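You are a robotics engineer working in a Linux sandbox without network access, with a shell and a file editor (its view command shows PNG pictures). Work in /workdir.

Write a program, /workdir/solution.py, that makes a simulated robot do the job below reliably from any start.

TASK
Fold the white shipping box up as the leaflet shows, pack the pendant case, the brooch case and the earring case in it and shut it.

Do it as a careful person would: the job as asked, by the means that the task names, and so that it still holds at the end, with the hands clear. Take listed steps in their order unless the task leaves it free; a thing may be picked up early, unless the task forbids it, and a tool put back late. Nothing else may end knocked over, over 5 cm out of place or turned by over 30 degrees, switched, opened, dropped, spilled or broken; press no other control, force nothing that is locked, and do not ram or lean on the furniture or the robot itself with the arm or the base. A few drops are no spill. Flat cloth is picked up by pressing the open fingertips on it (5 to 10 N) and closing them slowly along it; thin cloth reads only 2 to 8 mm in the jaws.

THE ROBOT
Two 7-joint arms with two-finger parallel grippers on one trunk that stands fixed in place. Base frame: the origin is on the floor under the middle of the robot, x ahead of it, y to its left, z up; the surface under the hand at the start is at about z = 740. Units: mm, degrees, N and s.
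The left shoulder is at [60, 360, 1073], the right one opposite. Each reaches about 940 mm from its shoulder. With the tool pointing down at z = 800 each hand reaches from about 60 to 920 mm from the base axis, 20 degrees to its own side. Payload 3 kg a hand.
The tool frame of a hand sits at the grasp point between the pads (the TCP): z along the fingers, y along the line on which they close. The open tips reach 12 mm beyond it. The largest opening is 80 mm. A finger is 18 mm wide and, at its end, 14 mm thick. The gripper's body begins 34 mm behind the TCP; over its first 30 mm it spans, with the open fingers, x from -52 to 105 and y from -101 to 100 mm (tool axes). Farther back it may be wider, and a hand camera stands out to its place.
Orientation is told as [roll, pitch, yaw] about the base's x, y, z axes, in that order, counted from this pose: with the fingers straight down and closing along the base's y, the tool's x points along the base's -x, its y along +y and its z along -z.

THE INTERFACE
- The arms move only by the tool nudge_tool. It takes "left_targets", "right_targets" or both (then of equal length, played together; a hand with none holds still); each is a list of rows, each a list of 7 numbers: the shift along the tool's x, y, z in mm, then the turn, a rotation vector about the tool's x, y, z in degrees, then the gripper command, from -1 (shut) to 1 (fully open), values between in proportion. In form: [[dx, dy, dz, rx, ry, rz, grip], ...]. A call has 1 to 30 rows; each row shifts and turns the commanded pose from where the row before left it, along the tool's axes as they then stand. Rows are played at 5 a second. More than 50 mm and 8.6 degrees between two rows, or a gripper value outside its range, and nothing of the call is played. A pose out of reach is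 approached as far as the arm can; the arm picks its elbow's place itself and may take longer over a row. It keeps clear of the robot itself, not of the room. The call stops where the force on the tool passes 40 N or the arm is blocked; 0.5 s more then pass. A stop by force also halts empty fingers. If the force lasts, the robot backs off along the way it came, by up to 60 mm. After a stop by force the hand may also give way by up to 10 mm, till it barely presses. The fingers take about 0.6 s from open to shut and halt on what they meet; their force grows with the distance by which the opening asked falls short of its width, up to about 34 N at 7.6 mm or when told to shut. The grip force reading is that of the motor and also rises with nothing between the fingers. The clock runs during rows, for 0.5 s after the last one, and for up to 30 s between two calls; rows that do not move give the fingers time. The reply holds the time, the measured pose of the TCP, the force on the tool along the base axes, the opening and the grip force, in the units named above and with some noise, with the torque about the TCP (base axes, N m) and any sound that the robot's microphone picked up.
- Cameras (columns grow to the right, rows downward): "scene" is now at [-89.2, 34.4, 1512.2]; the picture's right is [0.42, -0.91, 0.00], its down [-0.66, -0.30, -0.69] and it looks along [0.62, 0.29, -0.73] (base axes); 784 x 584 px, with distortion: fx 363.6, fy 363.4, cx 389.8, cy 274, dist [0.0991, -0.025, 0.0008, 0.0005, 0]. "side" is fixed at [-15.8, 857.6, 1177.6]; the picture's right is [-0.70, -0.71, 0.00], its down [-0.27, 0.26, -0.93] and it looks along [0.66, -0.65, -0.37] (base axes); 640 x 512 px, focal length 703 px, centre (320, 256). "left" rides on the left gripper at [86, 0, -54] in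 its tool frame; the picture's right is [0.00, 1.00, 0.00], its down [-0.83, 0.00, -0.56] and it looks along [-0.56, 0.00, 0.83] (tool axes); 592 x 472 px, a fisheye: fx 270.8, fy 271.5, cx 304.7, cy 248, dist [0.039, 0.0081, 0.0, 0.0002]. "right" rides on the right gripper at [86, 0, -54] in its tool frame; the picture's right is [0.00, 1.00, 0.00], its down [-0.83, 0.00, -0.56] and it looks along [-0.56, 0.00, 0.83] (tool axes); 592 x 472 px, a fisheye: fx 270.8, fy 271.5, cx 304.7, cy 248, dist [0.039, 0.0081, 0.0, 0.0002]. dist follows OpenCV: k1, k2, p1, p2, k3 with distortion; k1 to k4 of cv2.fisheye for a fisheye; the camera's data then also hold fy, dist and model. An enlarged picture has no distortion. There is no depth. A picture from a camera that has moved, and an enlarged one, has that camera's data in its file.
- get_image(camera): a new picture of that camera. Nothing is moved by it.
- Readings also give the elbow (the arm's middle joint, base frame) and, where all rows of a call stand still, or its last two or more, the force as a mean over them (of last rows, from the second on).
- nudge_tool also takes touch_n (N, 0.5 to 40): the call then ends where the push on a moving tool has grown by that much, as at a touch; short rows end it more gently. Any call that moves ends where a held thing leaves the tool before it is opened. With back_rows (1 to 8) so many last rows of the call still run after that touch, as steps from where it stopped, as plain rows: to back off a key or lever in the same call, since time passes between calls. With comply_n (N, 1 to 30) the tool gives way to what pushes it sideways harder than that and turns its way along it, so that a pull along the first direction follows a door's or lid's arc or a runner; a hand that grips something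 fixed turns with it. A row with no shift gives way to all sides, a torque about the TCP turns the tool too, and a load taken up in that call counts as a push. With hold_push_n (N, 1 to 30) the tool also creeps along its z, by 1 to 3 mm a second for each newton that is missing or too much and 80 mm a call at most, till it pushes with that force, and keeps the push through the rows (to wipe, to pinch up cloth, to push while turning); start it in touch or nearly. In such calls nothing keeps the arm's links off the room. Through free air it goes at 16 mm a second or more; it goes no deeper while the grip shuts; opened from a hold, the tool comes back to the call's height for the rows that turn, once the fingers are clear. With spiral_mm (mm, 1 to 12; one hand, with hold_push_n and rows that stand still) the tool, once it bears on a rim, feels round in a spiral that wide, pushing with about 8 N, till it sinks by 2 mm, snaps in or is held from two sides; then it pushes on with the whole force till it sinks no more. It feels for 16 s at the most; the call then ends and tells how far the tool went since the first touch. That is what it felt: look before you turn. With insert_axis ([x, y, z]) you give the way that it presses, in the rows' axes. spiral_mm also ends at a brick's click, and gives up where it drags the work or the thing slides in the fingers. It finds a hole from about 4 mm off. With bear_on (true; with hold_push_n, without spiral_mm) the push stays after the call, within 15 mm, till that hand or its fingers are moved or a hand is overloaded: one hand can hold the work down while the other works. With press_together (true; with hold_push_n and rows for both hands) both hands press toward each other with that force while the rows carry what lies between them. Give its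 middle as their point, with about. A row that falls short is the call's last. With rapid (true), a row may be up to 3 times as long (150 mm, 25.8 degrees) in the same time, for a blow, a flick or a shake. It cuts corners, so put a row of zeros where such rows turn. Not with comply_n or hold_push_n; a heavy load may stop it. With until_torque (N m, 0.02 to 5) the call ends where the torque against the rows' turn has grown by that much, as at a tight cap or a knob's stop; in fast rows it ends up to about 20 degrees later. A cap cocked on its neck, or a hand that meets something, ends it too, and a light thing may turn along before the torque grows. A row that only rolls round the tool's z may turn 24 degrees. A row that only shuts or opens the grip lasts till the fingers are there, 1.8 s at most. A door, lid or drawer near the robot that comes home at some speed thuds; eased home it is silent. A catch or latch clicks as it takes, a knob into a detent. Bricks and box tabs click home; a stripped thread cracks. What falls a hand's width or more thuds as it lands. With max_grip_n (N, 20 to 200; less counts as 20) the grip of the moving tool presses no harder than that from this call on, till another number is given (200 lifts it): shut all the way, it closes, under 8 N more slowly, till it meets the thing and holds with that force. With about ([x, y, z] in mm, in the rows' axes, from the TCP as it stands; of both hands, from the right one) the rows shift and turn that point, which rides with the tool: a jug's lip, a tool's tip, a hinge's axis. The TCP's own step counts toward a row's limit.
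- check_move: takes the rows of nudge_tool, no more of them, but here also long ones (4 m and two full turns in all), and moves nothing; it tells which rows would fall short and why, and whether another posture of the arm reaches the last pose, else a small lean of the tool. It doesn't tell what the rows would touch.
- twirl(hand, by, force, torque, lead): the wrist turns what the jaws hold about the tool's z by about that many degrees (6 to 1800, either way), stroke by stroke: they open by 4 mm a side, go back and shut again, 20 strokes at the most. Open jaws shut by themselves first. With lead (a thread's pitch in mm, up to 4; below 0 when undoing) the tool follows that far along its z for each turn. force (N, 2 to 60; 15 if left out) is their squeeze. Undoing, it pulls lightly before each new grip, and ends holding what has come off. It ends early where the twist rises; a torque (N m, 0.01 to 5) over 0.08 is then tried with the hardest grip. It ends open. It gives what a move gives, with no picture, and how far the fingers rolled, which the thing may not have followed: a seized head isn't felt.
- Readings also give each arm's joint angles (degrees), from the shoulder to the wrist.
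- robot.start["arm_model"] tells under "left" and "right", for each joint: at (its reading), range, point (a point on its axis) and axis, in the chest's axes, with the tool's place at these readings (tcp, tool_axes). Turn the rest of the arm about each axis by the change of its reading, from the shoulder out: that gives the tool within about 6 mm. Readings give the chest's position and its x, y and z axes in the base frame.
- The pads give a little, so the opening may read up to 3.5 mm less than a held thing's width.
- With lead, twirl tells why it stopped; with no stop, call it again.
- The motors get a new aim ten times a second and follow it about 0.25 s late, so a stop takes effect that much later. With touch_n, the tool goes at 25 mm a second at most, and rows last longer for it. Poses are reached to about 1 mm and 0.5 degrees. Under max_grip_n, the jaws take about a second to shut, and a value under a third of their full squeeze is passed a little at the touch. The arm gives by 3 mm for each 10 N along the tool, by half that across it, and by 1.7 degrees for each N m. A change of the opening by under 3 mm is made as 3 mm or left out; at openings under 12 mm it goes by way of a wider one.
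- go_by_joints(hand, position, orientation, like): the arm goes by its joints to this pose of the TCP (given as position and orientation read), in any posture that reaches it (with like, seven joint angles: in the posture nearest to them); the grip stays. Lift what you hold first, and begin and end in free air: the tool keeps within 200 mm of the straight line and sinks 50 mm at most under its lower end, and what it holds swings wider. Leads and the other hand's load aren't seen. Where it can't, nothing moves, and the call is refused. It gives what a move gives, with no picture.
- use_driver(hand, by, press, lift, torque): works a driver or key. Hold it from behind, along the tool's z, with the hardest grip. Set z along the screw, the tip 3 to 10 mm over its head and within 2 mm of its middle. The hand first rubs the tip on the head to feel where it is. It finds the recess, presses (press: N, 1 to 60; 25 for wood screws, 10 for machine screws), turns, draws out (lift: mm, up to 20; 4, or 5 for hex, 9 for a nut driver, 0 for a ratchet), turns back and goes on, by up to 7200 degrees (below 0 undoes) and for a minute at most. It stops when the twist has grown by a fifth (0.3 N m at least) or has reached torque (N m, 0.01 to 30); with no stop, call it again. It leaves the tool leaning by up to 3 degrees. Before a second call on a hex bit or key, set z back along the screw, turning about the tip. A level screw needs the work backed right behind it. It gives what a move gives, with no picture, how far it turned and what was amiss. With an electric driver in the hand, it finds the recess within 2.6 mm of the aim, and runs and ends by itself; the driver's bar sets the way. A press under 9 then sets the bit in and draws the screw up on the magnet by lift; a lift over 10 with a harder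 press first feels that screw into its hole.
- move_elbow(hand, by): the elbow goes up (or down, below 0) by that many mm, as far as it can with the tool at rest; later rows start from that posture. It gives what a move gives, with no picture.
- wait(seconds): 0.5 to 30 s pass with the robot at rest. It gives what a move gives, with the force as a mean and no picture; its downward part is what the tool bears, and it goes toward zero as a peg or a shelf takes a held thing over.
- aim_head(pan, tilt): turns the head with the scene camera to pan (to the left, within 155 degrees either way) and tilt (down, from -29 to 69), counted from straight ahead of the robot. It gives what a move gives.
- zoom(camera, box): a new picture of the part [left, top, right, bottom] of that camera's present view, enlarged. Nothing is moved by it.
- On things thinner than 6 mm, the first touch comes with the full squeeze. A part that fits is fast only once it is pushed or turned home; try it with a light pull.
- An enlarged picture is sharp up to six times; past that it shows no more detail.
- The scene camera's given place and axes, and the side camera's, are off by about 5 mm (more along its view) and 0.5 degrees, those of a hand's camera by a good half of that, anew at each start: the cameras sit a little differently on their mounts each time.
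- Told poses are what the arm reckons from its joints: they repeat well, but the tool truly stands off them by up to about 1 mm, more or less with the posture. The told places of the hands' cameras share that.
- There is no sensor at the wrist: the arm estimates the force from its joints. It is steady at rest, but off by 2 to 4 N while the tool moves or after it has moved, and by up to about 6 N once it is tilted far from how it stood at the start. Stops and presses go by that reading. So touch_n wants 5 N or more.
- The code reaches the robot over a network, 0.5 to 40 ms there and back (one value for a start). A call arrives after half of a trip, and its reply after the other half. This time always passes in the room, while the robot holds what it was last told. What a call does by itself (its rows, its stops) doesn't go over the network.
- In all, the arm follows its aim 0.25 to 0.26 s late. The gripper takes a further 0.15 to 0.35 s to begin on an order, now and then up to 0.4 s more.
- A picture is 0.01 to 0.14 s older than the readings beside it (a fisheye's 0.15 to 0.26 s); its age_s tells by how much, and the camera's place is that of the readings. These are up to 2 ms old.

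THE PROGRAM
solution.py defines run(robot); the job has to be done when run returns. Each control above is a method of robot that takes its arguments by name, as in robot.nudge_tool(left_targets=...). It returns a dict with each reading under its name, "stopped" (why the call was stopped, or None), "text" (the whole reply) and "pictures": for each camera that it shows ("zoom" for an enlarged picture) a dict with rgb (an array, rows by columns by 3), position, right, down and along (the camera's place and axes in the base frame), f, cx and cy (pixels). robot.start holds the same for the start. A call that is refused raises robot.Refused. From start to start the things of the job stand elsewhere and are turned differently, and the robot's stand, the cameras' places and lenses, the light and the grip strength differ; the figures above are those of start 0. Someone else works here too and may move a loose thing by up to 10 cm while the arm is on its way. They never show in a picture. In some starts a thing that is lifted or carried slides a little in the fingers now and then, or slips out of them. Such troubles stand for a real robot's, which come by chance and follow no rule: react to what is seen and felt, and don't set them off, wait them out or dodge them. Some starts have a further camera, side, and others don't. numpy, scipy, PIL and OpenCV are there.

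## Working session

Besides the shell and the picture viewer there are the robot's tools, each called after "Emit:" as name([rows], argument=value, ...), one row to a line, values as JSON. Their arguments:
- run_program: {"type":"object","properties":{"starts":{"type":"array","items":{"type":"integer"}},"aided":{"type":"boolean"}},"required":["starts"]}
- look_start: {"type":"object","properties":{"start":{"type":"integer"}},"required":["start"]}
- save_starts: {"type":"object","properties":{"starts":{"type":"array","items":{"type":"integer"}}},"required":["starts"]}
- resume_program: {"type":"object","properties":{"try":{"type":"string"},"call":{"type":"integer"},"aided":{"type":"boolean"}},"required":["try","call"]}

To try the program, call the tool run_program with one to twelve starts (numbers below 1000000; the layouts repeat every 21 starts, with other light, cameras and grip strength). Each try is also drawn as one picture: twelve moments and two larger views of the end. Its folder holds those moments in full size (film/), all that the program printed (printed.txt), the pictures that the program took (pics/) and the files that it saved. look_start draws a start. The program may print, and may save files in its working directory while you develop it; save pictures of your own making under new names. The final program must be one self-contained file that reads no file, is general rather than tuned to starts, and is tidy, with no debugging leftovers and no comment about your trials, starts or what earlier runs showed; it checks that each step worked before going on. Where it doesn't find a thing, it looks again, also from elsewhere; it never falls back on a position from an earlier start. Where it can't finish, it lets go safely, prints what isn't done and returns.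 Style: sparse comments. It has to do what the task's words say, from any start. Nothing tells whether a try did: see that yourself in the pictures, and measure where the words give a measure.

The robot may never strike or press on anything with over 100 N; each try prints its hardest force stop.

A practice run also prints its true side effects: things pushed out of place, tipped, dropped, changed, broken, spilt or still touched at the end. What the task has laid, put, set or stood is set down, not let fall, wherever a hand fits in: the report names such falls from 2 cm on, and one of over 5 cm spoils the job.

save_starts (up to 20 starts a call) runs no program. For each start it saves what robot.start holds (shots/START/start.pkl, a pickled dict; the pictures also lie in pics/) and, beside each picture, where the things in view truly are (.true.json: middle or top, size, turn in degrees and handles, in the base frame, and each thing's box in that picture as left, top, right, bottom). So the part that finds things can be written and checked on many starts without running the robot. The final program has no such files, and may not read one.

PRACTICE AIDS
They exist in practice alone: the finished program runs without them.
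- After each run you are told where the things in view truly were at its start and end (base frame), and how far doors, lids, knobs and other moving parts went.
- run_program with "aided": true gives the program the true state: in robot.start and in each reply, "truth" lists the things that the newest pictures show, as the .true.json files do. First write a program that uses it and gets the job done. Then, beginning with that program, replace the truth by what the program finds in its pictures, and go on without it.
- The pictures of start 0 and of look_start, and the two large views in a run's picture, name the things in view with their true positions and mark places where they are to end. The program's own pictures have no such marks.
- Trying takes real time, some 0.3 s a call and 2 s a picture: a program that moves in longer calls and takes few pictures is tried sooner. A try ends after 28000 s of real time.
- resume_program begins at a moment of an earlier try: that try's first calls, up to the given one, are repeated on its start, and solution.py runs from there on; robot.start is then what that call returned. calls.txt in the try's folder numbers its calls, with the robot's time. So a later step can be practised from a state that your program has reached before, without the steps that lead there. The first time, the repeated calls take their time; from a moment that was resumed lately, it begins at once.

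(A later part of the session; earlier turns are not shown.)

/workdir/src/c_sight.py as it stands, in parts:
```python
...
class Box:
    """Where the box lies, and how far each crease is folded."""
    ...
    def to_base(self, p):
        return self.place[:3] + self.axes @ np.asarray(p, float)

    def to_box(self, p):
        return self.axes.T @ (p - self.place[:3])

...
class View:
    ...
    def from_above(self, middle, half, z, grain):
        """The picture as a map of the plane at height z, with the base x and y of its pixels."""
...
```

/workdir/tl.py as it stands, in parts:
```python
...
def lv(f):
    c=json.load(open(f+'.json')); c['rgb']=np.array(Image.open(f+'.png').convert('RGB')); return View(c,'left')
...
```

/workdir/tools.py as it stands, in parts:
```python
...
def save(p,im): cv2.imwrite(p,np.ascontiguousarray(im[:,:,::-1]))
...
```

```bash
cd /workdir; cat src/e_pack.py; cat src/dev.py; cat drop2.txt; cat rs.py; cat tl3.py
```

```text
OVER_CASES = 54            # heights of the hand with a case in it
OVER_WALLS = 80
ROW = (CASES[0], CASES[2], CASES[1])
FREE = vec(215, 30)        # a place beside the tray that the blank has left


class Job(Folder):
    """Packing and shutting, and the order of all steps."""

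    def __init__(self, robot):
        super().__init__(robot)
        self.cases = {}
        self.carried = set()

    def slot(self, case):
        """The cases stand in a row that leaves room for the wings; its middle is filled last."""
        gap, before = 6, ROW[:ROW.index(case)]
        first = -(sum(c.width + gap for c in CASES) - gap) / 2
        return vec(first + sum(c.width + gap for c in before) + case.width / 2, -2, 2 * CARD + CASE_HEIGHT)

    def glance(self):
        self.wait(0.5)
        return self.view('left')

    def survey_cases(self, wanted):
        """Looks over the table from a few places till the wanted case is seen."""
        for strict, spot in product((1, 0.7), ((540, 400), (480, 130), (640, 520), (380, 400))):
            self.over('left', self.box.to_box(vec(*spot, 0)), 0, width=80, z=230)
            view, z = self.glance(), self.box.place[2] + CASE_HEIGHT + 4
            self.cases.pop(wanted, None)
            for case in CASES:
                border = case_outline(view, case, vec(spot[0] + 50, spot[1], z), 300, strict)
                if border is not None and case not in self.carried:
                    self.cases[case] = fit_case([(view.origin, border)], case, z)
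            if wanted in self.cases:
                return
        raise Trouble(f'the {wanted.name} is not in sight')

    def sight(self, case, near, half=70):
        view = self.glance()
        border = case_outline(view, case, near, half)
        if border is None:
            raise Trouble(f'the {case.name} is not where it was')
        return view.origin, border

    def grip_yaw(self, case, place):
        """Of the two ways to grip a case, the one with more room for the fingers."""
        x, y, _, yaw = place
        obstacles = [square(*spot, other.width)[:, :2] for other, spot in self.cases.items()]
        for u, v, half in ((-97, 0, (2, 72)), (97, 0, (2, 72)), (0, 68.5, (97, 5)), (-70, -68, (28, 3)), (70, -68, (28, 3))):
            obstacles.append(np.array([self.box.to_base((u + i * half[0], v + j * half[1], 0))[:2] for i in (-1, 1) for j in (-1, 1)]))

        def room(way):
            fingers = vec(*[(a, k * (case.width / 2 + b), 0) for a in (-9, 0, 9) for b in (6, 13, 20) for k in (-1, 1)])
            fingers = (fingers @ turn([0, 0, way]).T)[:, :2] + (x, y)
            return min(10, *(outside(fingers, corners).min() for corners in obstacles)) - abs(way) / 100

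        way = wrap(yaw, 90)
        return max((way, way - 90), key=room) - self.box.place[3]

    def holds(self, case):
        return self.aim['left'].width < 1 and abs(self.pose('left').width - case.width) < 5

    def pick(self, case):
        place, opening, sightings = self.cases.pop(case), case.width + 14, []
        for height, half in ((130, 130), (50, 55), (22, 55)):
            p, yaw = self.box.to_box(place[:3]), self.grip_yaw(case, place)
            if height > 40:
                self.over('left', p, yaw, width=opening, z=p[2] + height)
            elif self.move('left', Pose(p + height * UP, attitude(yaw)), step=5, touch_n=9, free=True):
                raise Trouble(f'a finger met something beside the {case.name}')
            sightings.append(self.sight(case, place[:3], half))
            before, place = place, fit_case(sightings[-1:], case, place[2])
            if len(sightings) > 1 and np.linalg.norm(place[:2] - before[:2]) > 9:
                raise Trouble(f'the {case.name} has moved')
            place = fit_case(sightings, case, place[2])
        p, yaw = self.box.to_box(place[:3]), yaw + wrap(place[3] - self.box.place[3] - yaw, 90)
        self.move('left', Pose(p + 20 * UP, attitude(yaw)), settle=1, free=True)
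        self.grasp(case, p - UP)

    def grasp(self, case, p):
        opening = self.aim['left'].width
        if self.move('left', Pose(p), step=5, settle=1, touch_n=9):
            raise Trouble(f'a finger met something at the {case.name}')
        self.move('left', Pose(None, None, 0), settle=6, max_grip_n=20)
        if not self.holds(case):
            self.grip('left', opening)
            raise Trouble(f'the {case.name} is not in the jaws')
        self.carried.add(case)

    def carry(self, case):
        """Keeps the case low, and passes the front wall at its middle, where the fingers have room on both sides."""
        (u, v, _), p = self.slot(case), self.at('left')
        way = [Pose((p[0], p[1], OVER_CASES))]
        if abs(p[0]) > 97 or abs(p[1]) > 72:
            way += [Pose((p[0], max(p[1], 125), OVER_CASES)), Pose((0, 125, OVER_CASES), attitude(0)),
                    Pose((0, 120, OVER_WALLS)), Pose((0, v, OVER_WALLS))]
        else:
            way += [Pose((p[0], v, OVER_CASES))]
        self.move('left', *way, Pose((u, v, OVER_CASES), attitude(0)), step=25, carrying=True, free=True)

    def in_jaws(self, case):
        """How the case is shifted and turned against the hand."""
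        tcp = self.pose('left').p
        sighting = self.sight(case, tcp, 55)
        if not self.holds(case):
            raise Trouble(f'the {case.name} slipped out')
        place = fit_case([sighting], case, tcp[2])
        return self.box.axes.T @ (place[:3] - tcp), wrap(place[3] - self.box.place[3], 90)

    def release(self):
        """Lowers a held case till it stands, and lets it go."""
        with suppress(Trouble):
            while self.give('left')[2] < 0.9 and self.at('left')[2] > 10:
                self.move('left', Pose(self.at('left') - 2 * UP), step=2, settle=1, carrying=True)
        self.grip('left', self.pose('left').width + 14)
        self.rise('left', 100)

    def set_down(self, case):
        for _ in range(3):
            offset, twist = self.in_jaws(case)
            p = self.slot(case) - turn([0, 0, -twist]) @ offset
            self.move('left', Pose((p[0], p[1], OVER_CASES), attitude(-twist)), settle=1, carrying=True, free=True)
            if not self.move('left', Pose(p + 6 * UP), step=5, carrying=True, touch_n=9) or self.at('left')[2] < p[2] + 10:
                break
            self.move('left', Pose((p[0], p[1], OVER_CASES), attitude(0)), step=10, settle=1, carrying=True, free=True)
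        self.release()

    def find_fallen(self, case):
        """The middle, yaw and tilt of a case in the box's frame."""
        self.over('left', (100, 70), 0, width=80, z=230)
        view, middle = self.glance(), self.box.to_base((60, 190, CASE_HEIGHT + CARD))
        place = find_underside(view, case, middle, 270)
        if place is not None:
            u, v, _ = self.box.to_box(place[:3])
            self.over('left', (min(u + 60, FREE[0] + 20), v), 0, z=150)
            place = find_underside(self.glance(), case, place[:3], 60)
        if place is not None:
            return self.box.to_box(place[:3]) - CASE_HEIGHT / 2 * UP, place[3] - self.box.place[3], 180
        image, xy = view.from_above(middle, 270, middle[2], 2)
        u, v, _ = self.box.to_box(vec(*xy.reshape(-1, 2)[tint_of(image, case).argmax()], 0))
        views = []
        for du, dv in ((30, -70), (70, 0), (30, 70)):
            self.over('left', (min(u + du, FREE[0] + 20), max(v + dv, -20)), 0, z=150)
            views.append(self.glance())
        return fit_fallen(views, self.box, case, (u, v))

    def fetch(self, case, middle, yaw, tilt):
        """Takes a case to the free place as it lies, with the lid's top toward -v."""
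        way = wrap(yaw + 45, 180) - 45
        goal = -90 if cos(way - yaw) > 0 else 90
        if sin(tilt) < 0.35:
            way, goal = self.grip_yaw(case, np.r_[self.box.to_base(middle), yaw + self.box.place[3]]), -90
        p, rest = middle + 9 * UP, resting_height(case, tilt) + 9
        self.over('left', p, way, width=case.width + 16)
        self.move('left', Pose(p + 45 * UP), settle=1, free=True)
        self.grasp(case, p)
        high = max(p[2] + 10, rest + 62)
        self.move('left', Pose((p[0], p[1], high)), Pose((*FREE, high)), Pose(None, attitude(goal)), Pose((*FREE, rest + 8)),
                  step=25, carrying=True)
        self.release()

    def tip_over(self, case, middle, yaw, tilt):
        """Turns a case most of a quarter turn toward face up; the hand's camera leaves no room for the rest."""
        end = -33 if tilt > 135 else -22
        before, after = (attitude(yaw) @ turn([0, pitch, 0]) for pitch in (45, end))
        p = middle - 9 * before[:, 2]
        p[2] = max(p[2], 18)
        self.over('left', p, yaw, width=case.width + 22)
        self.move('left', Pose(p - 45 * before[:, 2], before), settle=1, free=True)
        self.grasp(case, p)
        z = resting_height(case, 90 * round(tilt / 90) - 45 + end) + 9 + 6
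        self.move('left', Pose(p + 25 * UP), Pose((*FREE, p[2] + 25), after), Pose((*FREE, z)), step=10, carrying=True)
        self.release()

    def retrieve(self, case):
        """A case that has slipped out may lie in any attitude; this leaves it face up, where it can be picked."""
        for _ in range(5):
            middle, yaw, tilt = self.find_fallen(case)
            if tilt < 20 and middle[2] < 26:
                self.cases[case] = np.r_[self.box.to_base(middle + CASE_HEIGHT / 2 * UP), yaw + self.box.place[3]]
                return
            skew = wrap(yaw + 90, 90 if tilt > 160 else 360)
            if np.linalg.norm(middle[:2] - FREE) < 25 and abs(skew) < 20:
                self.tip_over(case, middle, skew - 90, tilt)
            else:
                self.fetch(case, middle, yaw, tilt)
        raise Trouble(f'the {case.name} does not come face up')

    def in_slot(self, case):
        place = self.cases[case]
        miss = np.r_[self.box.to_box(place[:3]) - self.slot(case), wrap(place[3] - self.box.place[3], 90)]
        return np.all(np.abs(miss) < (4.5, 59 - case.width / 2, 11, 7))

    def seen_in_slot(self, case):
        goal = self.box.to_base(self.slot(case))
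        self.cases.pop(case, None)
        self.cases[case] = fit_case([self.sight(case, goal)], case, goal[2])
        return self.in_slot(case)

    def pack(self, case):
        """A case that has slipped into the tray stays where it lies if it is not in the way."""
        self.draw_tray()
        self.park('right')
        if case not in self.cases:
            (self.retrieve if case in self.carried else self.survey_cases)(case)
        if self.in_slot(case):
            self.over('left', self.slot(case), 0, width=80)
        else:
            self.pick(case)
            self.observe()
            self.carry(case)
            self.set_down(case)
        if not self.seen_in_slot(case):
            raise Trouble(f'the {case.name} does not lie in its place')

    def check_packing(self):
        for case in CASES:
            self.over('left', (25, 0), 0, width=80)
            if case not in self.cases or not self.seen_in_slot(case):
                self.pack(case)

    def shut(self):
        """The right hand brings the lid over and backs the box from behind while the left one tucks the flap in."""
        def on_lid(z, t, r, lean, width):
            R = attitude(0, lean)
            along, outward = vec(0, -cos(t), sin(t)), vec(0, -sin(t), -cos(t))
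            sunk = min(0, FINGER * R[:, 1] @ outward)
            return by_point(vec(-20, -72, z) + r * along + (CARD - sunk) * outward, R, (0, width / 2, TIP), width)

        def rising(t):
            return on_lid(CARD, t, np.interp(t, (50, 88), (172, 122.7)), 50, np.interp(t, (55, 88), (0, 80)))

        def falling(t, r=72.7):
            behind = np.degrees(np.arccos(np.clip((CARD - r * cos(t) - CARD * sin(t)) / 80, 0, 1)))
            return on_lid(49.5, t, r, min(behind, np.interp(t, (110, 159), (50, 30))), 80)

        def corner(v, z):
            return by_point((0, v, z), attitude(-90, -38), (-8, 0, TIP), 80)

        def on_flap(flap, gape, r):
            t = gape - flap
            return corner(-72 + 133 * cos(gape) + r * cos(t) - CARD * sin(t), 49.5 + 133 * sin(gape) + r * sin(t) + CARD * cos(t))

        self.stand_back()
        self.over('right', (-20, -285), 0, 50, 0)
        self.hold_rim(-90)
        start = min(self.box.angles['back'], 55) - 8
        self.move('right', rising(start), settle=1, free=True)
        self.move('right', *[rising(t) for t in np.arange(start, 89, 4)], step=10)
        self.move('right', *[falling(t) for t in range(95, 146, 5)], step=5, settle=1)
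        self.move('left', Pose(self.at('left') + 10 * UP), step=5)
        self.move('left', corner(105, 85), step=10, free=True)
        self.move('right', *[falling(t) for t in (150, 155, 159.5)], step=5, settle=1)
        self.move('left', *[on_flap(f, 20.5, 30) for f in range(50, 106, 5)], step=4, settle=1)
        for gape, r in ((18.5, 29), (16.5, 25), (14, 19)):
            self.together({'left': [on_flap(103, gape, r)], 'right': [falling(180 - gape)]}, step=2, settle=1)
        self.move('left', corner(75, 66), corner(110, 90), step=5)
        self.move('right', *[falling(t) for t in (172, 178, 182)], step=2, settle=2)
        self.wait(3)
        self.move('right', Pose(self.at('right') + (0, -2, 4)), step=2)
        self.move('right', Pose(self.at('right') + (0, -20, 60)), step=5)
        self.over('left', (0, 150), 0, z=150)
        self.over('right', (0, -150), 0, z=150)
        self.expect({'back': 90, 'lid': 90, 'flap': 90, 'near wing': 90, 'far wing': 90})
        if self.observe('lid')[0] + self.box.angles['back'] < 175:
            raise Trouble('the lid did not stay shut')

    def lay_out(self):
        self.find_box()
        self.drag()
        self.place_blank(9)
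        self.calibrate()

    def steps(self):
        """Each step with the creases that it may leave at any angle."""
        sides = family('near side') + family('far side')
        return [('laying out the blank', self.lay_out, []),
                ('raising the sides', self.raise_sides, ['near side', 'far side']),
                ('creasing the sides', self.crease_sides, sides),
                ('folding in the back ears', self.fold_back_ears, ['near back ear', 'far back ear']),
                ('folding in the front ears', self.fold_front_ears, ['near front ear', 'far front ear']),
                ('raising the front wall', self.raise_front, ['front', 'rim']),
                ('locking the front wall', self.lock_front, family('front')),
                ('raising the back wall', self.raise_back, family('front') + ['back', 'flap']),
                ('folding the wings and the flap', self.fold_tucks, ['back', 'near wing', 'far wing', 'flap']),
                ('standing the back wall up', self.stand_back, ['back', 'lid']),
                *[(f'packing the {case.name}', partial(self.pack, case), []) for case in CASES],
                ('checking the packing', self.check_packing, []),
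                ('shutting the lid', self.shut, ['back', 'lid'])]

    def back_off(self):
        """Takes the working hand out along its fingers, then the holding one straight up."""
        if any(self.holds(case) for case in CASES):
            self.release()
        for hand in sorted(HANDS, key=lambda h: h in self.pressing):
            _, R, width = self.pose(hand)
            holding = hand in self.pressing
            with suppress(Trouble):
                if self.aim[hand].width < width - 3:
                    self.grip(hand, min(width + 24, 80))
                if self.at(hand)[2] < 220:
                    self.play({hand: [Pose(self.aim[hand].p + (14 * UP if holding else -40 * R[:, 2]))]}, step=5)
                    self.rise(hand)
        for hand, k in SIDE.items():
            u, v, z = self.at(hand)
            if z < 120:
                self.move(hand, Pose((u, v + 60 * k, 130)), step=10, free=True)

    def recover(self, creases):
        """Gets both hands clear and finds out how the box stands."""
        self.back_off()
        try:
            self.look(*creases)
        except Trouble:
            self.find_box(*creases)
        if self.calibrated and self.box.angles['front'] < 20:
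            self.place_blank(25)

    def attempt(self, name, step, creases):
        for count in range(6):
            try:
                if count:
                    self.recover(creases)
                step()
                return True
            except (Trouble, self.robot.Refused) as trouble:
                print(f'{name}: {trouble}')
        return False

    def finish(self):
        for part in (self.back_off, self.clear_hands):
            try:
                part()
            except (Trouble, self.robot.Refused) as trouble:
                print(f'getting clear: {trouble}')


def run(robot):
    job = Job(robot)
    steps = job.steps()
    while steps and job.attempt(*steps[0]):
        steps.pop(0)
    job.finish()
    print('Not done: ' + ', '.join(step[0] for step in steps) if steps else 'The box is folded, packed and shut.')


# ---- development only ----
import time as _time
def say(*a): print(*a, file=open('out.txt', 'a'))
np.set_printoptions(precision=1, suppress=True, linewidth=200)
def _ab(n): return ''.join(w[0] for w in n.split()) if ' ' in n else n[:2]
_TRUE = {'front wall': 'front', 'wall top': 'rim', 'inner wall': 'inner', 'back wall': 'back', 'lid': 'lid', 'lid flap': 'flap'}
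def _mine(n):
    n = n.replace('white shipping box', '').strip()
    return _TRUE.get(n) or n.replace('right', 'near').replace('left', 'far').replace('lid wing', 'wing')
class Spy:
    def __init__(s, robot): s._r = robot; s.start = robot.start; s.Refused = robot.Refused; s.n = 0; s.job = None; s.hard = None
    def __getattr__(s, name):
        f = getattr(s._r, name)
        def call(**k):
            r = f(**k); s.n += 1; j = s.job; s.last = r
            if 'left_position' in r:
                import inspect
                who = [x.function for x in inspect.stack(0) if x.function not in ('call', 'play', 'move', 'together', 'do', 'run', '<module>', '_run_code', '_run_module_as_main')][:2]
                txt = ' '.join(f"{h[0].upper() if h + '_targets' in k else h[0]}{j.box.to_box(vec(*r[h + '_position']))}F{vec(*r[h + '_contact_force']).round()}w{r[h + '_grip_width']:.1f}g{r[h + '_grip_force']:.0f}" for h in HANDS)
                rows = max([len(v) for kk, v in k.items() if kk.endswith('targets')] or [0])
                open('joints.txt', 'a').write(f"{s.n} {r['t']:.1f} {r['left_joint angles']} {r['left_elbow']} {r['right_joint angles']} {r['right_elbow']}\n")
                heard = [x[:200] for x in r['text'].split('\n') if 'heard' in x or 'out of reach' in x or 'leant' in x]
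                hard = [x for x in r['text'].split('\n') if 'hardest press' in x]
                if hard and hard != s.hard: s.hard = hard; print('  !!', r['t'], hard[0][-22:], (who or [''])[0])
                open('log.txt', 'a').write(re.sub(r' +', ' ', f"{s.n} {r['t']:.1f} {(who or ['run'])[0]}:{rows or name} {txt} {(r['stopped'] or '')[:75]} {' '.join(heard)}").replace('[ ', '[').replace('. ', ' ').replace('.]', ']') + '\n')
            return r
        return call
class Dev(Job):
    def __init__(s, robot):
        robot = Spy(robot); robot.job = s
        super().__init__(robot); s.truth = {}; s.shown = {}; s.loud = False; s.npic = 0; s.cheat = False
    def force(s, hand): return vec(*s.reply[hand + '_contact_force'])
    def view(s, camera):
        v = super().view(camera)
        for t in s.robot.last.get('truth', []): s.truth[_mine(t['name'])] = t
        s.npic += 1
        return v
    def observe(s, *u, **k):
        s.truth = {} if not k.get('views') else s.truth
        before = s.box; views = k['views'] = k.get('views') or s.views()
        try:
            try: super().observe(*u, **k)
            except Trouble:
                print(f'  LOST o{s.npic}')
                if not s.cheat: raise
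        finally:
            import pickle
            pickle.dump(([(v.picture, v.camera, {h: tuple(p) for h, p in v.hands.items()}, s.mounts[v.camera]) for v in views], before.place, before.angles, u, k.get('parts', NAMES), s.truth), open(f'obs{s.npic:03d}.pkl', 'wb'))
            T = s.truth; b = T.get('')
            f, n = support(views, s.box, k.get('parts', NAMES))
            f2, n2 = support(views, s.box, k.get('parts', NAMES), 3, True)
            err = b and s.box.place[[0, 1, 3]] - vec(*b['centre'][:2], wrap(b['yaw'] + 180))
            ang = []
            for name, a in s.box.angles.items():
                t = T.get(name, {}).get('now')
                if name in u or (t is not None and abs(a - t) > 4.5 and abs(a - t - s.shown.get(name, 0)) > 3):
                    ang.append(f"{_ab(name)}={a:.0f}" + ('' if t is None else f"/{t:.0f}"))
                if t is not None: s.shown[name] = a - t
            say(f"  {s.reply['t']:.0f} o{s.npic} {s.box.place[[0, 1, 3]]} e{err} {f:.0f}/{n} s{f2 / max(n2, 1):.2f}/{n2}{'H' * bool(s.pressing)}", *ang)
        if s.cheat:
            if b and max(abs(err)) > 3.5 and not b['tilt']: s.box.place[[0, 1, 3]] -= err; print(f'  CHEAT place o{s.npic}', err)
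            for name in s.box.angles:
                t = T.get(name, {}).get('now')
                if t is not None and abs(t - s.box.angles[name]) > 12 and name not in ('inner', 'rim') and name in k.get('parts', NAMES) and (name != 'back' or 'parts' not in k): print(f'  CHEAT o{s.npic} {name} {s.box.angles[name]:.0f}/{t:.0f}'); s.box.angles[name] = t; s.shown[name] = 0
        return [s.box.angles[n] for n in u]
    def sight(s, case, near, half=70):
        s.wait(0.5); s.truth = {}
        view = s.view('left'); border = case_outline(view, case, near, half); t = s.truth.get(case.name)
        import pickle
        pickle.dump((view.picture, s.mounts['left'], case.name, near, half, t, tuple(s.pose('left'))), open(f'case{s.npic:03d}.pkl', 'wb'))
        if border is None: raise Trouble(f'the {case.name} is not where it was')
        x = fit_case([(view.origin, border)], case, near[2])
        say(f"  {s.reply['t']:.0f} c{s.npic} {case.name[:2]} {x} e{t and np.r_[x[:3] - t['centre'] - 10 * UP, wrap(x[3] - t['yaw'], 90)]} tilt{t and t['tilt']}")
        return view.origin, border
    def find_fallen(s, case):
        s.truth = {}
        try: r = super().find_fallen(case)
        finally: t = s.truth.get(case.name); t and print('  truly', s.box.to_box(vec(*t['centre'])), t['yaw'], t['tilt'])
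        print(f"  {s.reply['t']:.0f} fallen {case.name[:2]}", r[0], round(r[1]), round(r[2]))
        return r
    def state(s):
        return (s.box.place.round(2).tolist(), {k: round(float(v), 1) for k, v in s.box.angles.items()}, {k: v.round(2).tolist() for k, v in s.mounts.items()})
    def restore(s, st, press=()):
        s.box = Box(*st[0], st[1]); s.mounts = {k: vec(*v) for k, v in st[2].items()}; s.calibrated = True
        for h, p in press: s.aim[h] = s.pressing[h] = s.aim[h]._replace(p=vec(*p))
    def true(s, tag, *names, cams=('scene', 'left')):
        s.truth = {}
        for c in cams: s.view(c)
        print('  #', f"{s.reply['t']:.0f}", tag, s.box.to_box(s.pose('left').p), s.force('left').round(), f"w{s.pose('left').width:.1f} g{s.reply['left_grip_force']:.0f}", 'CLICK' * s.reply['text'].count('click'), *[f"{_ab(n)}={t['now']:.1f}" for n, t in sorted(s.truth.items()) if any(x == n or x == 'side' and x in n for x in names) and 'now' in t])
    def do(s, first=0, last=99, retry=False):
        for i, (name, step, creases) in list(enumerate(s.steps()))[first:last + 1]:
            say(f"== {i} {name} t={s.reply['t']:.1f}")
            open('states.txt', 'a').write(f"{i} {s.robot.n} {s.reply['t']:.1f} {s.state()!r} {[(h, p.p.round(1).tolist()) for h, p in s.pressing.items()]}\n")
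            try:
                if retry:
                    if not s.attempt(name, step, creases): raise Trouble('gave up')
                else: step()
            except Trouble as e:
                print('TROUBLE', s.reply['t'], e); s.view('scene'); return
        open('states.txt', 'a').write(f"{i+1} {s.robot.n} {s.reply['t']:.1f} {s.state()!r} {[(h, p.p.round(1).tolist()) for h, p in s.pressing.items()]}\n")
real = j.move
drops = dict(zip(CASES, DROPS))
def move(hand, *poses, **k):
    case = [c for c in CASES if j.holds(c)]
    if len(poses) == 6 and k.get('carrying') and case and case[0] in drops:
        v = drops.pop(case[0])
        real(hand, *poses[:4], Pose((0, v, OVER_WALLS)), settle=2, **k)
        j.grip('left', 80); raise Trouble('injected')
    return real(hand, *poses, **k)
j.move = move
j.do(10, 14, retry=True)
j.finish()
# python3 rs.py RUN STEP 'body'  -> exp.py that restores the state at that step; prints the call to resume from
import sys, ast, re
run, step, body = sys.argv[1], int(sys.argv[2]), sys.argv[3]
line = [l for l in open(f'runs/{run}/states.txt') if l.startswith(f'{step} ')][-1]
_, n, t, rest = line.split(' ', 3)
i = rest.rindex(') [') + 1
calls = [l.split() for l in open(f'runs/{run}/calls.txt') if l[0].isdigit()]
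call = [c[0] for c in calls if abs(float(c[1]) - float(t)) < 0.06][-1]
open('exp.py', 'w').write(f"def run(robot):\n    j = Dev(robot)\n    j.restore({rest[:i]}, {rest[i:].strip()})\n" + ''.join('    ' + l + '\n' for l in body.split('\n')))
import os; os.system('sh mk.sh && python3 -c "import solution"'); print('resume', run, call)
from tl import *
box=Box(500,118,740.6,0)
for f in sorted(glob.glob('runs/092_start45/pics/*_left.png'))[-6:]:
    v=lv(f[:-4]); t=time.time(); print(f[-12:-9], [find_underside(v,c,box.to_base((60,190,21.5)),270) for c in CASES], round(time.time()-t,1))
# false finds in ordinary surveys
n=0
for f in sorted(glob.glob('runs/089*/pics/*_left.json')+glob.glob('runs/091*/pics/*_left.json')):
    c=json.load(open(f))
    if int(f[-13:-10])<480 or c['position'][2]<1000 or c['position'][1]>300: continue
    v=lv(f[:-5]); r=[find_underside(v,k,box.to_base((60,190,21.5)),270) for k in CASES]; n+=1
    if any(x is not None for x in r): print(f,r)
print(n)
```

```bash
cd /workdir; cat src/a_geo.py src/b_arms.py; sed -n 1,200p src/d_job.py
```

```text
"""Folds the shipping box, packs the three cases and shuts the lid.

Places on the box are (u, v, z) in mm from the middle of its base: v toward the front wall,
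u away from the robot. A hand's attitude is a yaw, then a lean about u (positive: hand toward -v).
"""
import re
from collections import namedtuple
from contextlib import suppress
from functools import partial
from itertools import product

import cv2
import numpy as np
from scipy.optimize import differential_evolution, least_squares
from scipy.spatial.transform import Rotation

HANDS = ('left', 'right')
SIDE = {'left': 1, 'right': -1}
TIP = 12.0          # fingertips beyond the TCP
FINGER = 13.5       # thickness of a fingertip
STIFFNESS = 2.7     # N for each mm that the arm gives
CARD = 1.5          # half the card's thickness
TABLE = 740.0


class Trouble(Exception):
    """A move or a step went wrong and may be tried again."""


def vec(*a):
    return np.array(a, float)


def sin(deg):
    return np.sin(np.radians(deg))


def cos(deg):
    return np.cos(np.radians(deg))


def unit(a):
    return a / (np.linalg.norm(a, axis=-1, keepdims=True) + 1e-12)


def turn(rotvec):
    return Rotation.from_rotvec(rotvec, degrees=True).as_matrix()


def turn_of(R):
    return Rotation.from_matrix(R).as_rotvec(degrees=True)


def wrap(deg, period=360):
    return (deg + period / 2) % period - period / 2


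UP = vec(0, 0, 1)
DOWNWARD = np.diag([-1.0, 1.0, -1.0])


def attitude(yaw, lean=0):
    return turn([lean, 0, 0]) @ turn([0, 0, yaw]) @ DOWNWARD


Pose = namedtuple('Pose', 'p R width', defaults=(None, None))


class Arms:
    """Absolute poses in the base frame on top of the robot's relative rows."""

    def __init__(self, robot):
        self.robot = robot
        self.reply = robot.start
        self.aim = {h: self.pose(h) for h in HANDS}
        self.readings = dict.fromkeys(HANDS, 0)
        self.pressing = {}
        self.clicks = 0

    def pose(self, hand):
        R = Rotation.from_euler('xyz', self.reply[hand + '_orientation'], degrees=True).as_matrix()
        width = float(np.clip(self.reply[hand + '_grip_width'], 0, 80))
        return Pose(vec(*self.reply[hand + '_position']), R @ DOWNWARD, width)

    def wait(self, seconds):
        self.reply = self.robot.wait(seconds=seconds)

    def tuck_elbow(self):
        """The right elbow drifts out toward the wall; this swings it back while the hand stays."""
        joints = vec(*self.reply['right_joint angles'])
        if self.reply['right_elbow'][1] > -340 or abs(joints[2]) < 15:
            return
        p, R, _ = self.aim['right']
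        orientation = Rotation.from_matrix(R @ DOWNWARD).as_euler('xyz', degrees=True)
        like = joints + (joints[2] + 10 * np.sign(joints[1])) * vec(1, 0, -1, 0, 0, 0, 0)
        with suppress(self.robot.Refused):
            self.reply = self.robot.go_by_joints(hand='right', position=p.tolist(), orientation=orientation.tolist(), like=like.tolist())
        if self.reply['stopped']:
            why = self.reply['stopped']
            self._take_stop()
            raise Trouble(why)

    def _rows(self, paths, step, angle, jaws):
        """The rows through each hand's poses, and the pose after each row."""
        rows, poses = {h: [] for h in paths}, {h: [] for h in paths}
        now = {h: self.aim[h] for h in paths}
        for goals in zip(*paths.values()):
            goal = {h: Pose(*(a if b is None else b for a, b in zip(now[h], g))) for h, g in zip(paths, goals)}
            swing = {h: turn_of(now[h].R.T @ goal[h].R) for h in paths}
            length = max(max(np.linalg.norm(goal[h].p - now[h].p) / step, np.linalg.norm(swing[h]) / angle,
                             abs(goal[h].width - now[h].width) // jaws) for h in paths)
            n = max(1, int(np.ceil(length - 1e-6)))
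            for h in paths:
                first = now[h]
                for part in np.arange(1, n + 1) / n:
                    p, R, _ = now[h]
                    shift = np.round(R.T @ (first.p + (goal[h].p - first.p) * part - p), 1)
                    twist = np.round(turn_of(R.T @ first.R @ turn(swing[h] * part)), 1)
                    width = first.width + (goal[h].width - first.width) * part
                    now[h] = Pose(p + R @ shift, R @ turn(twist), width)
                    rows[h].append([float(x) for x in (*shift, *twist, np.clip(width / 40 - 1, -1, 1))])
                    poses[h].append(now[h])
        return rows, poses

    def _trim(self, hand):
        """In free air the reading tells where the aim stands."""
        self.readings[hand] += 1
        gain = max(1 / self.readings[hand], 0.35)
        aim, real = self.aim[hand], self.pose(hand)
        self.aim[hand] = Pose(aim.p + gain * (real.p - aim.p), aim.R @ turn(gain * turn_of(aim.R.T @ real.R)), aim.width)

    def _take_stop(self):
        """A stop sets both aims to the measured poses, so a holding hand has to press anew."""
        for hand in HANDS:
            self.aim[hand] = self.pose(hand)._replace(width=self.aim[hand].width)
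            self.readings[hand] = 0
        for hand, pose in list(self.pressing.items()):
            self.play({hand: [pose]}, step=2.5)
            self.pressing[hand] = pose

    def play(self, paths, step=30, angle=6, jaws=80, settle=0, free=False, carrying=False, tuck=False, resumes=6, **options):
        """Moves through poses (None keeps a value). Tells whether a touch that was asked for ended the move."""
        for hand in paths:
            self.pressing.pop(hand, None)
        rows, poses = self._rows(paths, step, angle, jaws)
        for h in paths:
            rows[h] += [[0.0] * 6 + rows[h][-1][6:]] * settle
            poses[h] += poses[h][-1:] * settle
        count, batch = len(rows[h]), 6 if tuck else 30
        for first in range(0, count, batch):
            if tuck:
                self.tuck_elbow()
            self.reply = self.robot.nudge_tool(**{h + '_targets': rows[h][first:first + batch] for h in paths}, **options)
            self.clicks += self.reply['text'].count('click')
            why = self.reply['stopped']
            row = re.search(r'row (\d+)', why or '')
            last = min(first + (int(row.group(1)) if row else 1 if why else batch), count) - 1
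            for h in paths:
                self.aim[h] = poses[h][last]
            if why:
                self._take_stop()
                # card that passes between shut fingers is reported as a lost grip
                if 'left the tool' in why and resumes and not carrying:
                    rest = {h: poses[h][last:] for h in paths}
                    return self.play(rest, min(step * 1.1, 48), min(angle * 1.1, 8.3), free=free, resumes=resumes - 1, **options)
                if 'touch_n' in options and 'was asked' in why:
                    return True
                raise Trouble(why)
            if 'out of reach' in self.reply['text']:
                self._take_stop()
                raise Trouble('a pose is out of reach')
        if tuck:
            self.tuck_elbow()
        if free:
            for hand in paths:
                self._trim(hand)
        return False



WORK = vec(500, 40)         # where both hands reach all round the blank
TRAY = vec(500, 115)        # where the right arm has room behind the lid
CLEAR = {'left': vec(450, 400, 1000), 'right': vec(450, -200, 1000)}
YAW_MIDDLE = {'left': -65, 'right': 65}
HOLD = 26


def lowest(R, width):
    """How far the lowest corner of the fingertips lies under the TCP."""
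    return max(-(R @ vec(x, y, TIP))[2] for x in (-8, 8) for y in (-width / 2 - 15, width / 2 + 15))


def by_point(p, R, point, width):
    """The pose that brings a point of the tool to p."""
    return Pose(vec(*p) - R @ vec(*point), R, width)


class Bench(Arms):
    """Moves and looks in the frame of the box."""

    def __init__(self, robot):
        super().__init__(robot)
        self.box = Box(*WORK, TABLE, 0)
        self.mounts = {hand: np.zeros(6) for hand in HANDS}
        self.calibrated = False

    def together(self, paths, **options):
        def in_base(p=None, R=None, width=None):
            return Pose(None if p is None else self.box.to_base(p), None if R is None else self.box.axes @ R, width)
        return self.play({h: [in_base(*pose) for pose in poses] for h, poses in paths.items()}, **options)

    def move(self, hand, *poses, **options):
        return self.together({hand: poses}, **options)

    def at(self, hand):
        return self.box.to_box(self.aim[hand].p)

    def give(self, hand):
        """How far the hand is pushed off its aim."""
        return self.box.axes.T @ (self.pose(hand).p - self.aim[hand].p)

    def grip(self, hand, width, **options):
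        self.move(hand, Pose(None, None, width), settle=3, **options)

    def rise(self, hand, z=130):
        p = self.at(hand)
        if p[2] < z - 3:
            self.move(hand, Pose((p[0], p[1], z)), free=True)

    def over(self, hand, p, yaw, lean=0, width=None, z=130):
        """Up, across and round to above p, the way that keeps the wrist in its range."""
        self.rise(hand, min(z, 130))
        R = self.box.axes.T @ self.aim[hand].R
        now = np.degrees(np.arctan2(-R[0, 1] - R[1, 0], R[1, 1] - R[0, 0]))
        now = YAW_MIDDLE[hand] + wrap(now - YAW_MIDDLE[hand])
        goal = vec(p[0], p[1], z)
        halfway = [Pose((self.at(hand) + goal) / 2, attitude((now + yaw) / 2))] if abs(now - yaw) > 100 else []
        self.move(hand, *halfway, Pose(goal, attitude(yaw, lean), width), step=45, angle=8, free=True, tuck=hand == 'right')

    def park(self, hand):
        self.over(hand, self.box.to_box(CLEAR[hand]), 0, width=80, z=240)

    def bear_down(self, hand, pose, push):
        """Lowers a hand to a pose in which it touches, and leaves it pressing there."""
        self.move(hand, pose._replace(p=pose.p + 6 * UP), settle=1, free=True)
        self.move(hand, Pose(pose.p - push / STIFFNESS * UP), step=2.5, settle=1)
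        short = push / STIFFNESS - self.give(hand)[2]
        if short > 6:
            raise Trouble('the holding hand met nothing')
        if abs(short) > 1.2:
            self.move(hand, Pose(self.at(hand) - short * UP), step=2.5, settle=1)
        self.pressing[hand] = self.aim[hand]

    def hold(self, hand, u, v, lean, width=80, push=HOLD):
        """Holds a flat panel down, with the fingers side by side along u."""
        R = attitude(90, lean)
        self.over(hand, (u, v), 90, lean, width)
        self.observe()
        self.bear_down(hand, Pose(vec(u, v, 2 * CARD + lowest(R, width)), R, width), push)

    def view(self, camera):
        picture = self.robot.get_image(camera=camera)['pictures'][camera]
        return View(picture, camera, {h: self.pose(h) for h in HANDS}, self.mounts.get(camera, np.zeros(6)))

    def views(self):
        self.wait(0.5)
        return [self.view(h) for h in HANDS]

    def spread_hands(self, yaw=0, apart=150, z=190):
        self.together({h: [Pose(vec(-10, k * apart, z), attitude(-k * yaw))] for h, k in SIDE.items()},
                      step=45, angle=8, free=True)

    def look_poses(self, yaw=0, apart=150):
        self.spread_hands(yaw, apart)
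        return self.views()

    def observe(self, *unknown, parts=NAMES, views=None):
        """Updates the box from the hands' cameras; these creases may stand at any angle. Gives their angles."""
        views, before = views or self.views(), self.box
        box, found, share = fit_box(views, before, unknown, parts)
        if share < 0.65:
            other = fit_box(views, search_near(views, before, unknown, parts), unknown, parts)
            if other[1] > 1.2 * found and other[2] > share + 0.1:
                box, found, share = other
        if share < 0.38:
            raise Trouble('the box is not where it was')
        self.box = box
        if np.linalg.norm(box.place[:2] - before.place[:2]) > 15 and min(self.at(h)[2] for h in HANDS) < 180:
            raise Trouble('the box has moved')
        return [box.angles[name] for name in unknown]

    def clear_hands(self):
        spots = [('right', -230), ('left', 170)]
        for hand, v in spots[::-1] if self.at('left')[1] < 0 else spots:
            self.rise(hand, 240 if hand == 'right' else 130)
            self.over(hand, (-10, v), 0, z=240)

    def look_views(self):
        self.clear_hands()
        return self.views()

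    def look(self, *unknown):
        """Observes the box with both hands high above it."""
        return self.observe(*unknown, views=self.look_views())

    def fix(self, views, *unknown):
        """Observes the box where its place is known only roughly."""
        self.box = search_near(views, self.box, unknown)
        if not self.calibrated:
            self.box = refine(views, self.box, mounts=self.mounts, reaches=(6, 4, 3))
        self.observe(*unknown, views=views)

    def expect(self, angles):
        self.box = self.box.but(angles)

    def find_box(self, *unknown):
        """Looks for the box from the head, then fixes it from above."""
        for hand in HANDS:
            self.park(hand)
        for pan, tilt in ((15, 45), (0, 50), (30, 40)):
            self.robot.aim_head(pan=pan, tilt=tilt)
            scene = self.view('scene')
            box = search_box(scene, self.box, WORK + (70, 0))
            found, shown = support([scene], box, NAMES, 3, stark=True)
            if found > 0.45 * shown > 25:
                self.box = box
                return self.fix(self.look_views(), *unknown)
        raise Trouble('the box is not in sight')

    def calibrate(self):
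        """Views from three sides tell the blank's place and how the cameras sit on the hands."""
        views = self.look_poses() + self.look_poses(90, 190) + self.look_poses(180, 160)
        self.box = refine(views, self.box, mounts=self.mounts, reaches=(10, 7, 5, 3, 2.5, 2))
        self.spread_hands(90, 190)
        found, shown = support(views, self.box)
        if found < 0.7 * shown:
            raise Trouble('the views of the blank disagree')
        self.calibrated = True

    def off(self, place, most):
        return np.linalg.norm(self.box.place[:2] - place) > most or abs(self.box.place[3]) > most / 2.5

    def drag(self):
        """Slides the blank under light fingertips toward the work place."""
        spots = {'left': vec(0, 95, 2 * CARD + TIP), 'right': vec(0, -185, 2 * CARD + TIP)}
        way = vec(*(WORK - self.box.place[:2]), 0, -self.box.place[3])
        goal = self.box.but(shift=way + np.clip(0.3 * way, -45, 45))
        self.together({h: [Pose(p + 8 * UP, attitude(0), 80)] for h, p in spots.items()}, settle=1, free=True)
        self.together({h: [Pose(p - 3.5 * UP)] for h, p in spots.items()}, step=2, settle=2)
        level = np.mean([self.give(h)[2] for h in HANDS]) - 3.5
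        self.play({h: [Pose(goal.to_base(p + (level - 3.5) * UP), goal.axes @ attitude(0))] for h, p in spots.items()},
                  step=10, angle=2, settle=2)
        z = np.mean([self.pose(h).p[2] for h in HANDS]) - 2 * CARD - TIP + 0.3
        self.play({h: [Pose(self.aim[h].p + 20 * UP)] for h in HANDS}, step=5)
        self.box = Box(*WORK, z, 0, self.box.angles)
        self.fix(self.look_poses())

    def place_blank(self, most):
        for _ in range(4):
            if not self.off(WORK, most):
                return
            self.drag()
        raise Trouble('the blank does not come to the work place')


class Edge:
    """A flap that lies flat, worked by the back of an upright shut finger."""

    def __init__(self, name, along, length, yaw):
        self.name, self.length, self.yaw = name, length, yaw
        self.out = vec(*PANELS[name].out, 0)
        self.hinge = self.out * (self.out[:2] @ PANELS[name].hinge) + along * (1 - np.abs(self.out)) * (1, 1, 0)

    def finger(self, r, z):
        """The pose with the finger's back r beyond the crease and its tip at height z."""
        return Pose(self.hinge + self.out * (r + FINGER) + UP * (z + TIP))

    def angle_under(self, p):
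```

```bash
cd /workdir; cat tl.py tl2.py; ls runs | tail -8; ls runs/092_start45 runs/092_start45/pics | head -80
```

```text
from vt import *
from PIL import Image
def lv(f):
    c=json.load(open(f+'.json')); c['rgb']=np.array(Image.open(f+'.png').convert('RGB')); return View(c,'left')
if __name__=='__main__':
    box=Box(502,118,740.6,0)
    vs=[lv(f'runs/091_start72/pics/{n}_left') for n in (621,629,626)]+[lv('runs/091_start72/pics/622_right')]
    for sel in ([0,1,2],[0,1,3]):
      for k,near in ((2,(50,30)),(1,(10,0)),(0,(-50,0))):
        t=time.time(); print(CASES[k].name, fit_fallen([vs[i] for i in sel],box,CASES[k],near), round(time.time()-t,1))
from tl import *
import sys
def show(run,ns,k):
    W=Image.new('RGB',(400*len(ns),640))
    for i,n in enumerate(ns):
        v=lv(f'runs/{run}/pics/{n}_left'); t=tint_of(v.rgb,CASES[k])
        W.paste(Image.fromarray(v.rgb[30:350,100:500]),(400*i,0)); W.paste(Image.fromarray(np.uint8(np.clip((t+.1)*400,0,255))[30:350,100:500]),(400*i,320)); print(n,t.max().round(2),v.origin)
    W.save('v/a.png')
if __name__=='__main__':
    fs=sorted(glob.glob(f'runs/{sys.argv[1]}/pics/*_left.png')); i=int(sys.argv[3])
    show(sys.argv[1],[f[-12:-9] for f in fs[i:][:4]],int(sys.argv[2]))
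091_start68
091_start69
091_start70
091_start71
091_start72
091_start73
091_start74
092_start45
runs/092_start45:
calls.txt
case002.pkl
case003.pkl
case004.pkl
film
film.png
joints.txt
log.txt
obs006.pkl
obs008.pkl
obs014.pkl
obs020.pkl
obs026.pkl
obs032.pkl
out.txt
pics
printed.txt
solution.py
states.txt

runs/092_start45/pics:
511_left.json
511_left.png
514_left.json
514_left.png
517_left.json
517_left.png
520_left.json
520_left.png
525_left.json
525_left.png
526_right.json
526_right.png
535_left.json
535_left.png
536_right.json
536_right.png
540_left.json
540_left.png
543_left.json
543_left.png
546_left.json
546_left.png
549_left.json
549_left.png
554_left.json
554_left.png
555_right.json
555_right.png
559_left.json
559_left.png
562_left.json
562_left.png
565_left.json
565_left.png
568_left.json
568_left.png
573_left.json
573_left.png
574_right.json
574_right.png
579_left.json
579_left.png
582_left.json
582_left.png
585_left.json
585_left.png
588_left.json
588_left.png
593_left.json
593_left.png
594_right.json
594_right.png
598_left.json
598_left.png
601_left.json
601_left.png
604_left.json
604_left.png
```

```bash
cd /workdir; cat > tl4.py <<'E'
from tl import *
import sys
box=Box(500,118,740.6,0)
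fs=sorted(glob.glob('runs/092_start45/pics/*_left.png'))[-6:]
W=Image.new('RGB',(1200,800))
for i,f in enumerate(fs):
    v=lv(f[:-4]); im,xy=v.from_above(box.to_base((0,5,21.5)),100,762,0.5)
    W.paste(Image.fromarray(im),(400*(i%3),400*(i//3))); print(f[-12:-9], box.to_box(v.origin))
W.save('v/a.png')
E
python3 tl4.py; python3 tl3.py
```

```text
607 [-64.8 102.5 204.8]
612 [-94.5 168.5 294.8]
617 [-24.9  68.2 285. ]
621 [-48.6 -21.  204.4]
624 [ -9.1  33.3 204.7]
627 [-48.4 102.1 203.4]
607 [None, None, None] 0.3
612 [array([503. , 117.5, 762.1,  90. ]), array([503. , 117.5, 762.1,  90. ]), None] 0.3
617 [array([503.5, 118. , 762.1,  90. ]), array([503.5, 118. , 762.1,  90. ]), None] 0.3
621 [array([502.99, 118.88, 762.1 ,   1.22]), array([502.99, 118.88, 762.1 ,   1.22]), None] 0.3
624 [None, None, None] 0.3
627 [None, None, None] 0.3
runs/089_start58/pics/607_left.json [array([504. , 117.5, 762.1,   0. ]), None, None]
runs/089_start60/pics/512_left.json [array([631.87, 399.77, 762.1 ,  13.13]), array([631.87, 399.77, 762.1 ,  13.13]), None]
runs/091_start68/pics/634_left.json [array([503.5, 116.5, 762.1,   0. ]), None, None]
runs/091_start73/pics/654_left.json [array([450.57, 118.34, 762.1 ,  86.99]), None, None]
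runs/091_start73/pics/692_left.json [array([454.22, 119.12, 762.1 ,  86.99]), None, None]
runs/091_start74/pics/520_left.json [array([617.75, 385.25, 762.1 ,  45.  ]), array([617.75, 385.25, 762.1 ,  45.  ]), None]
40
```

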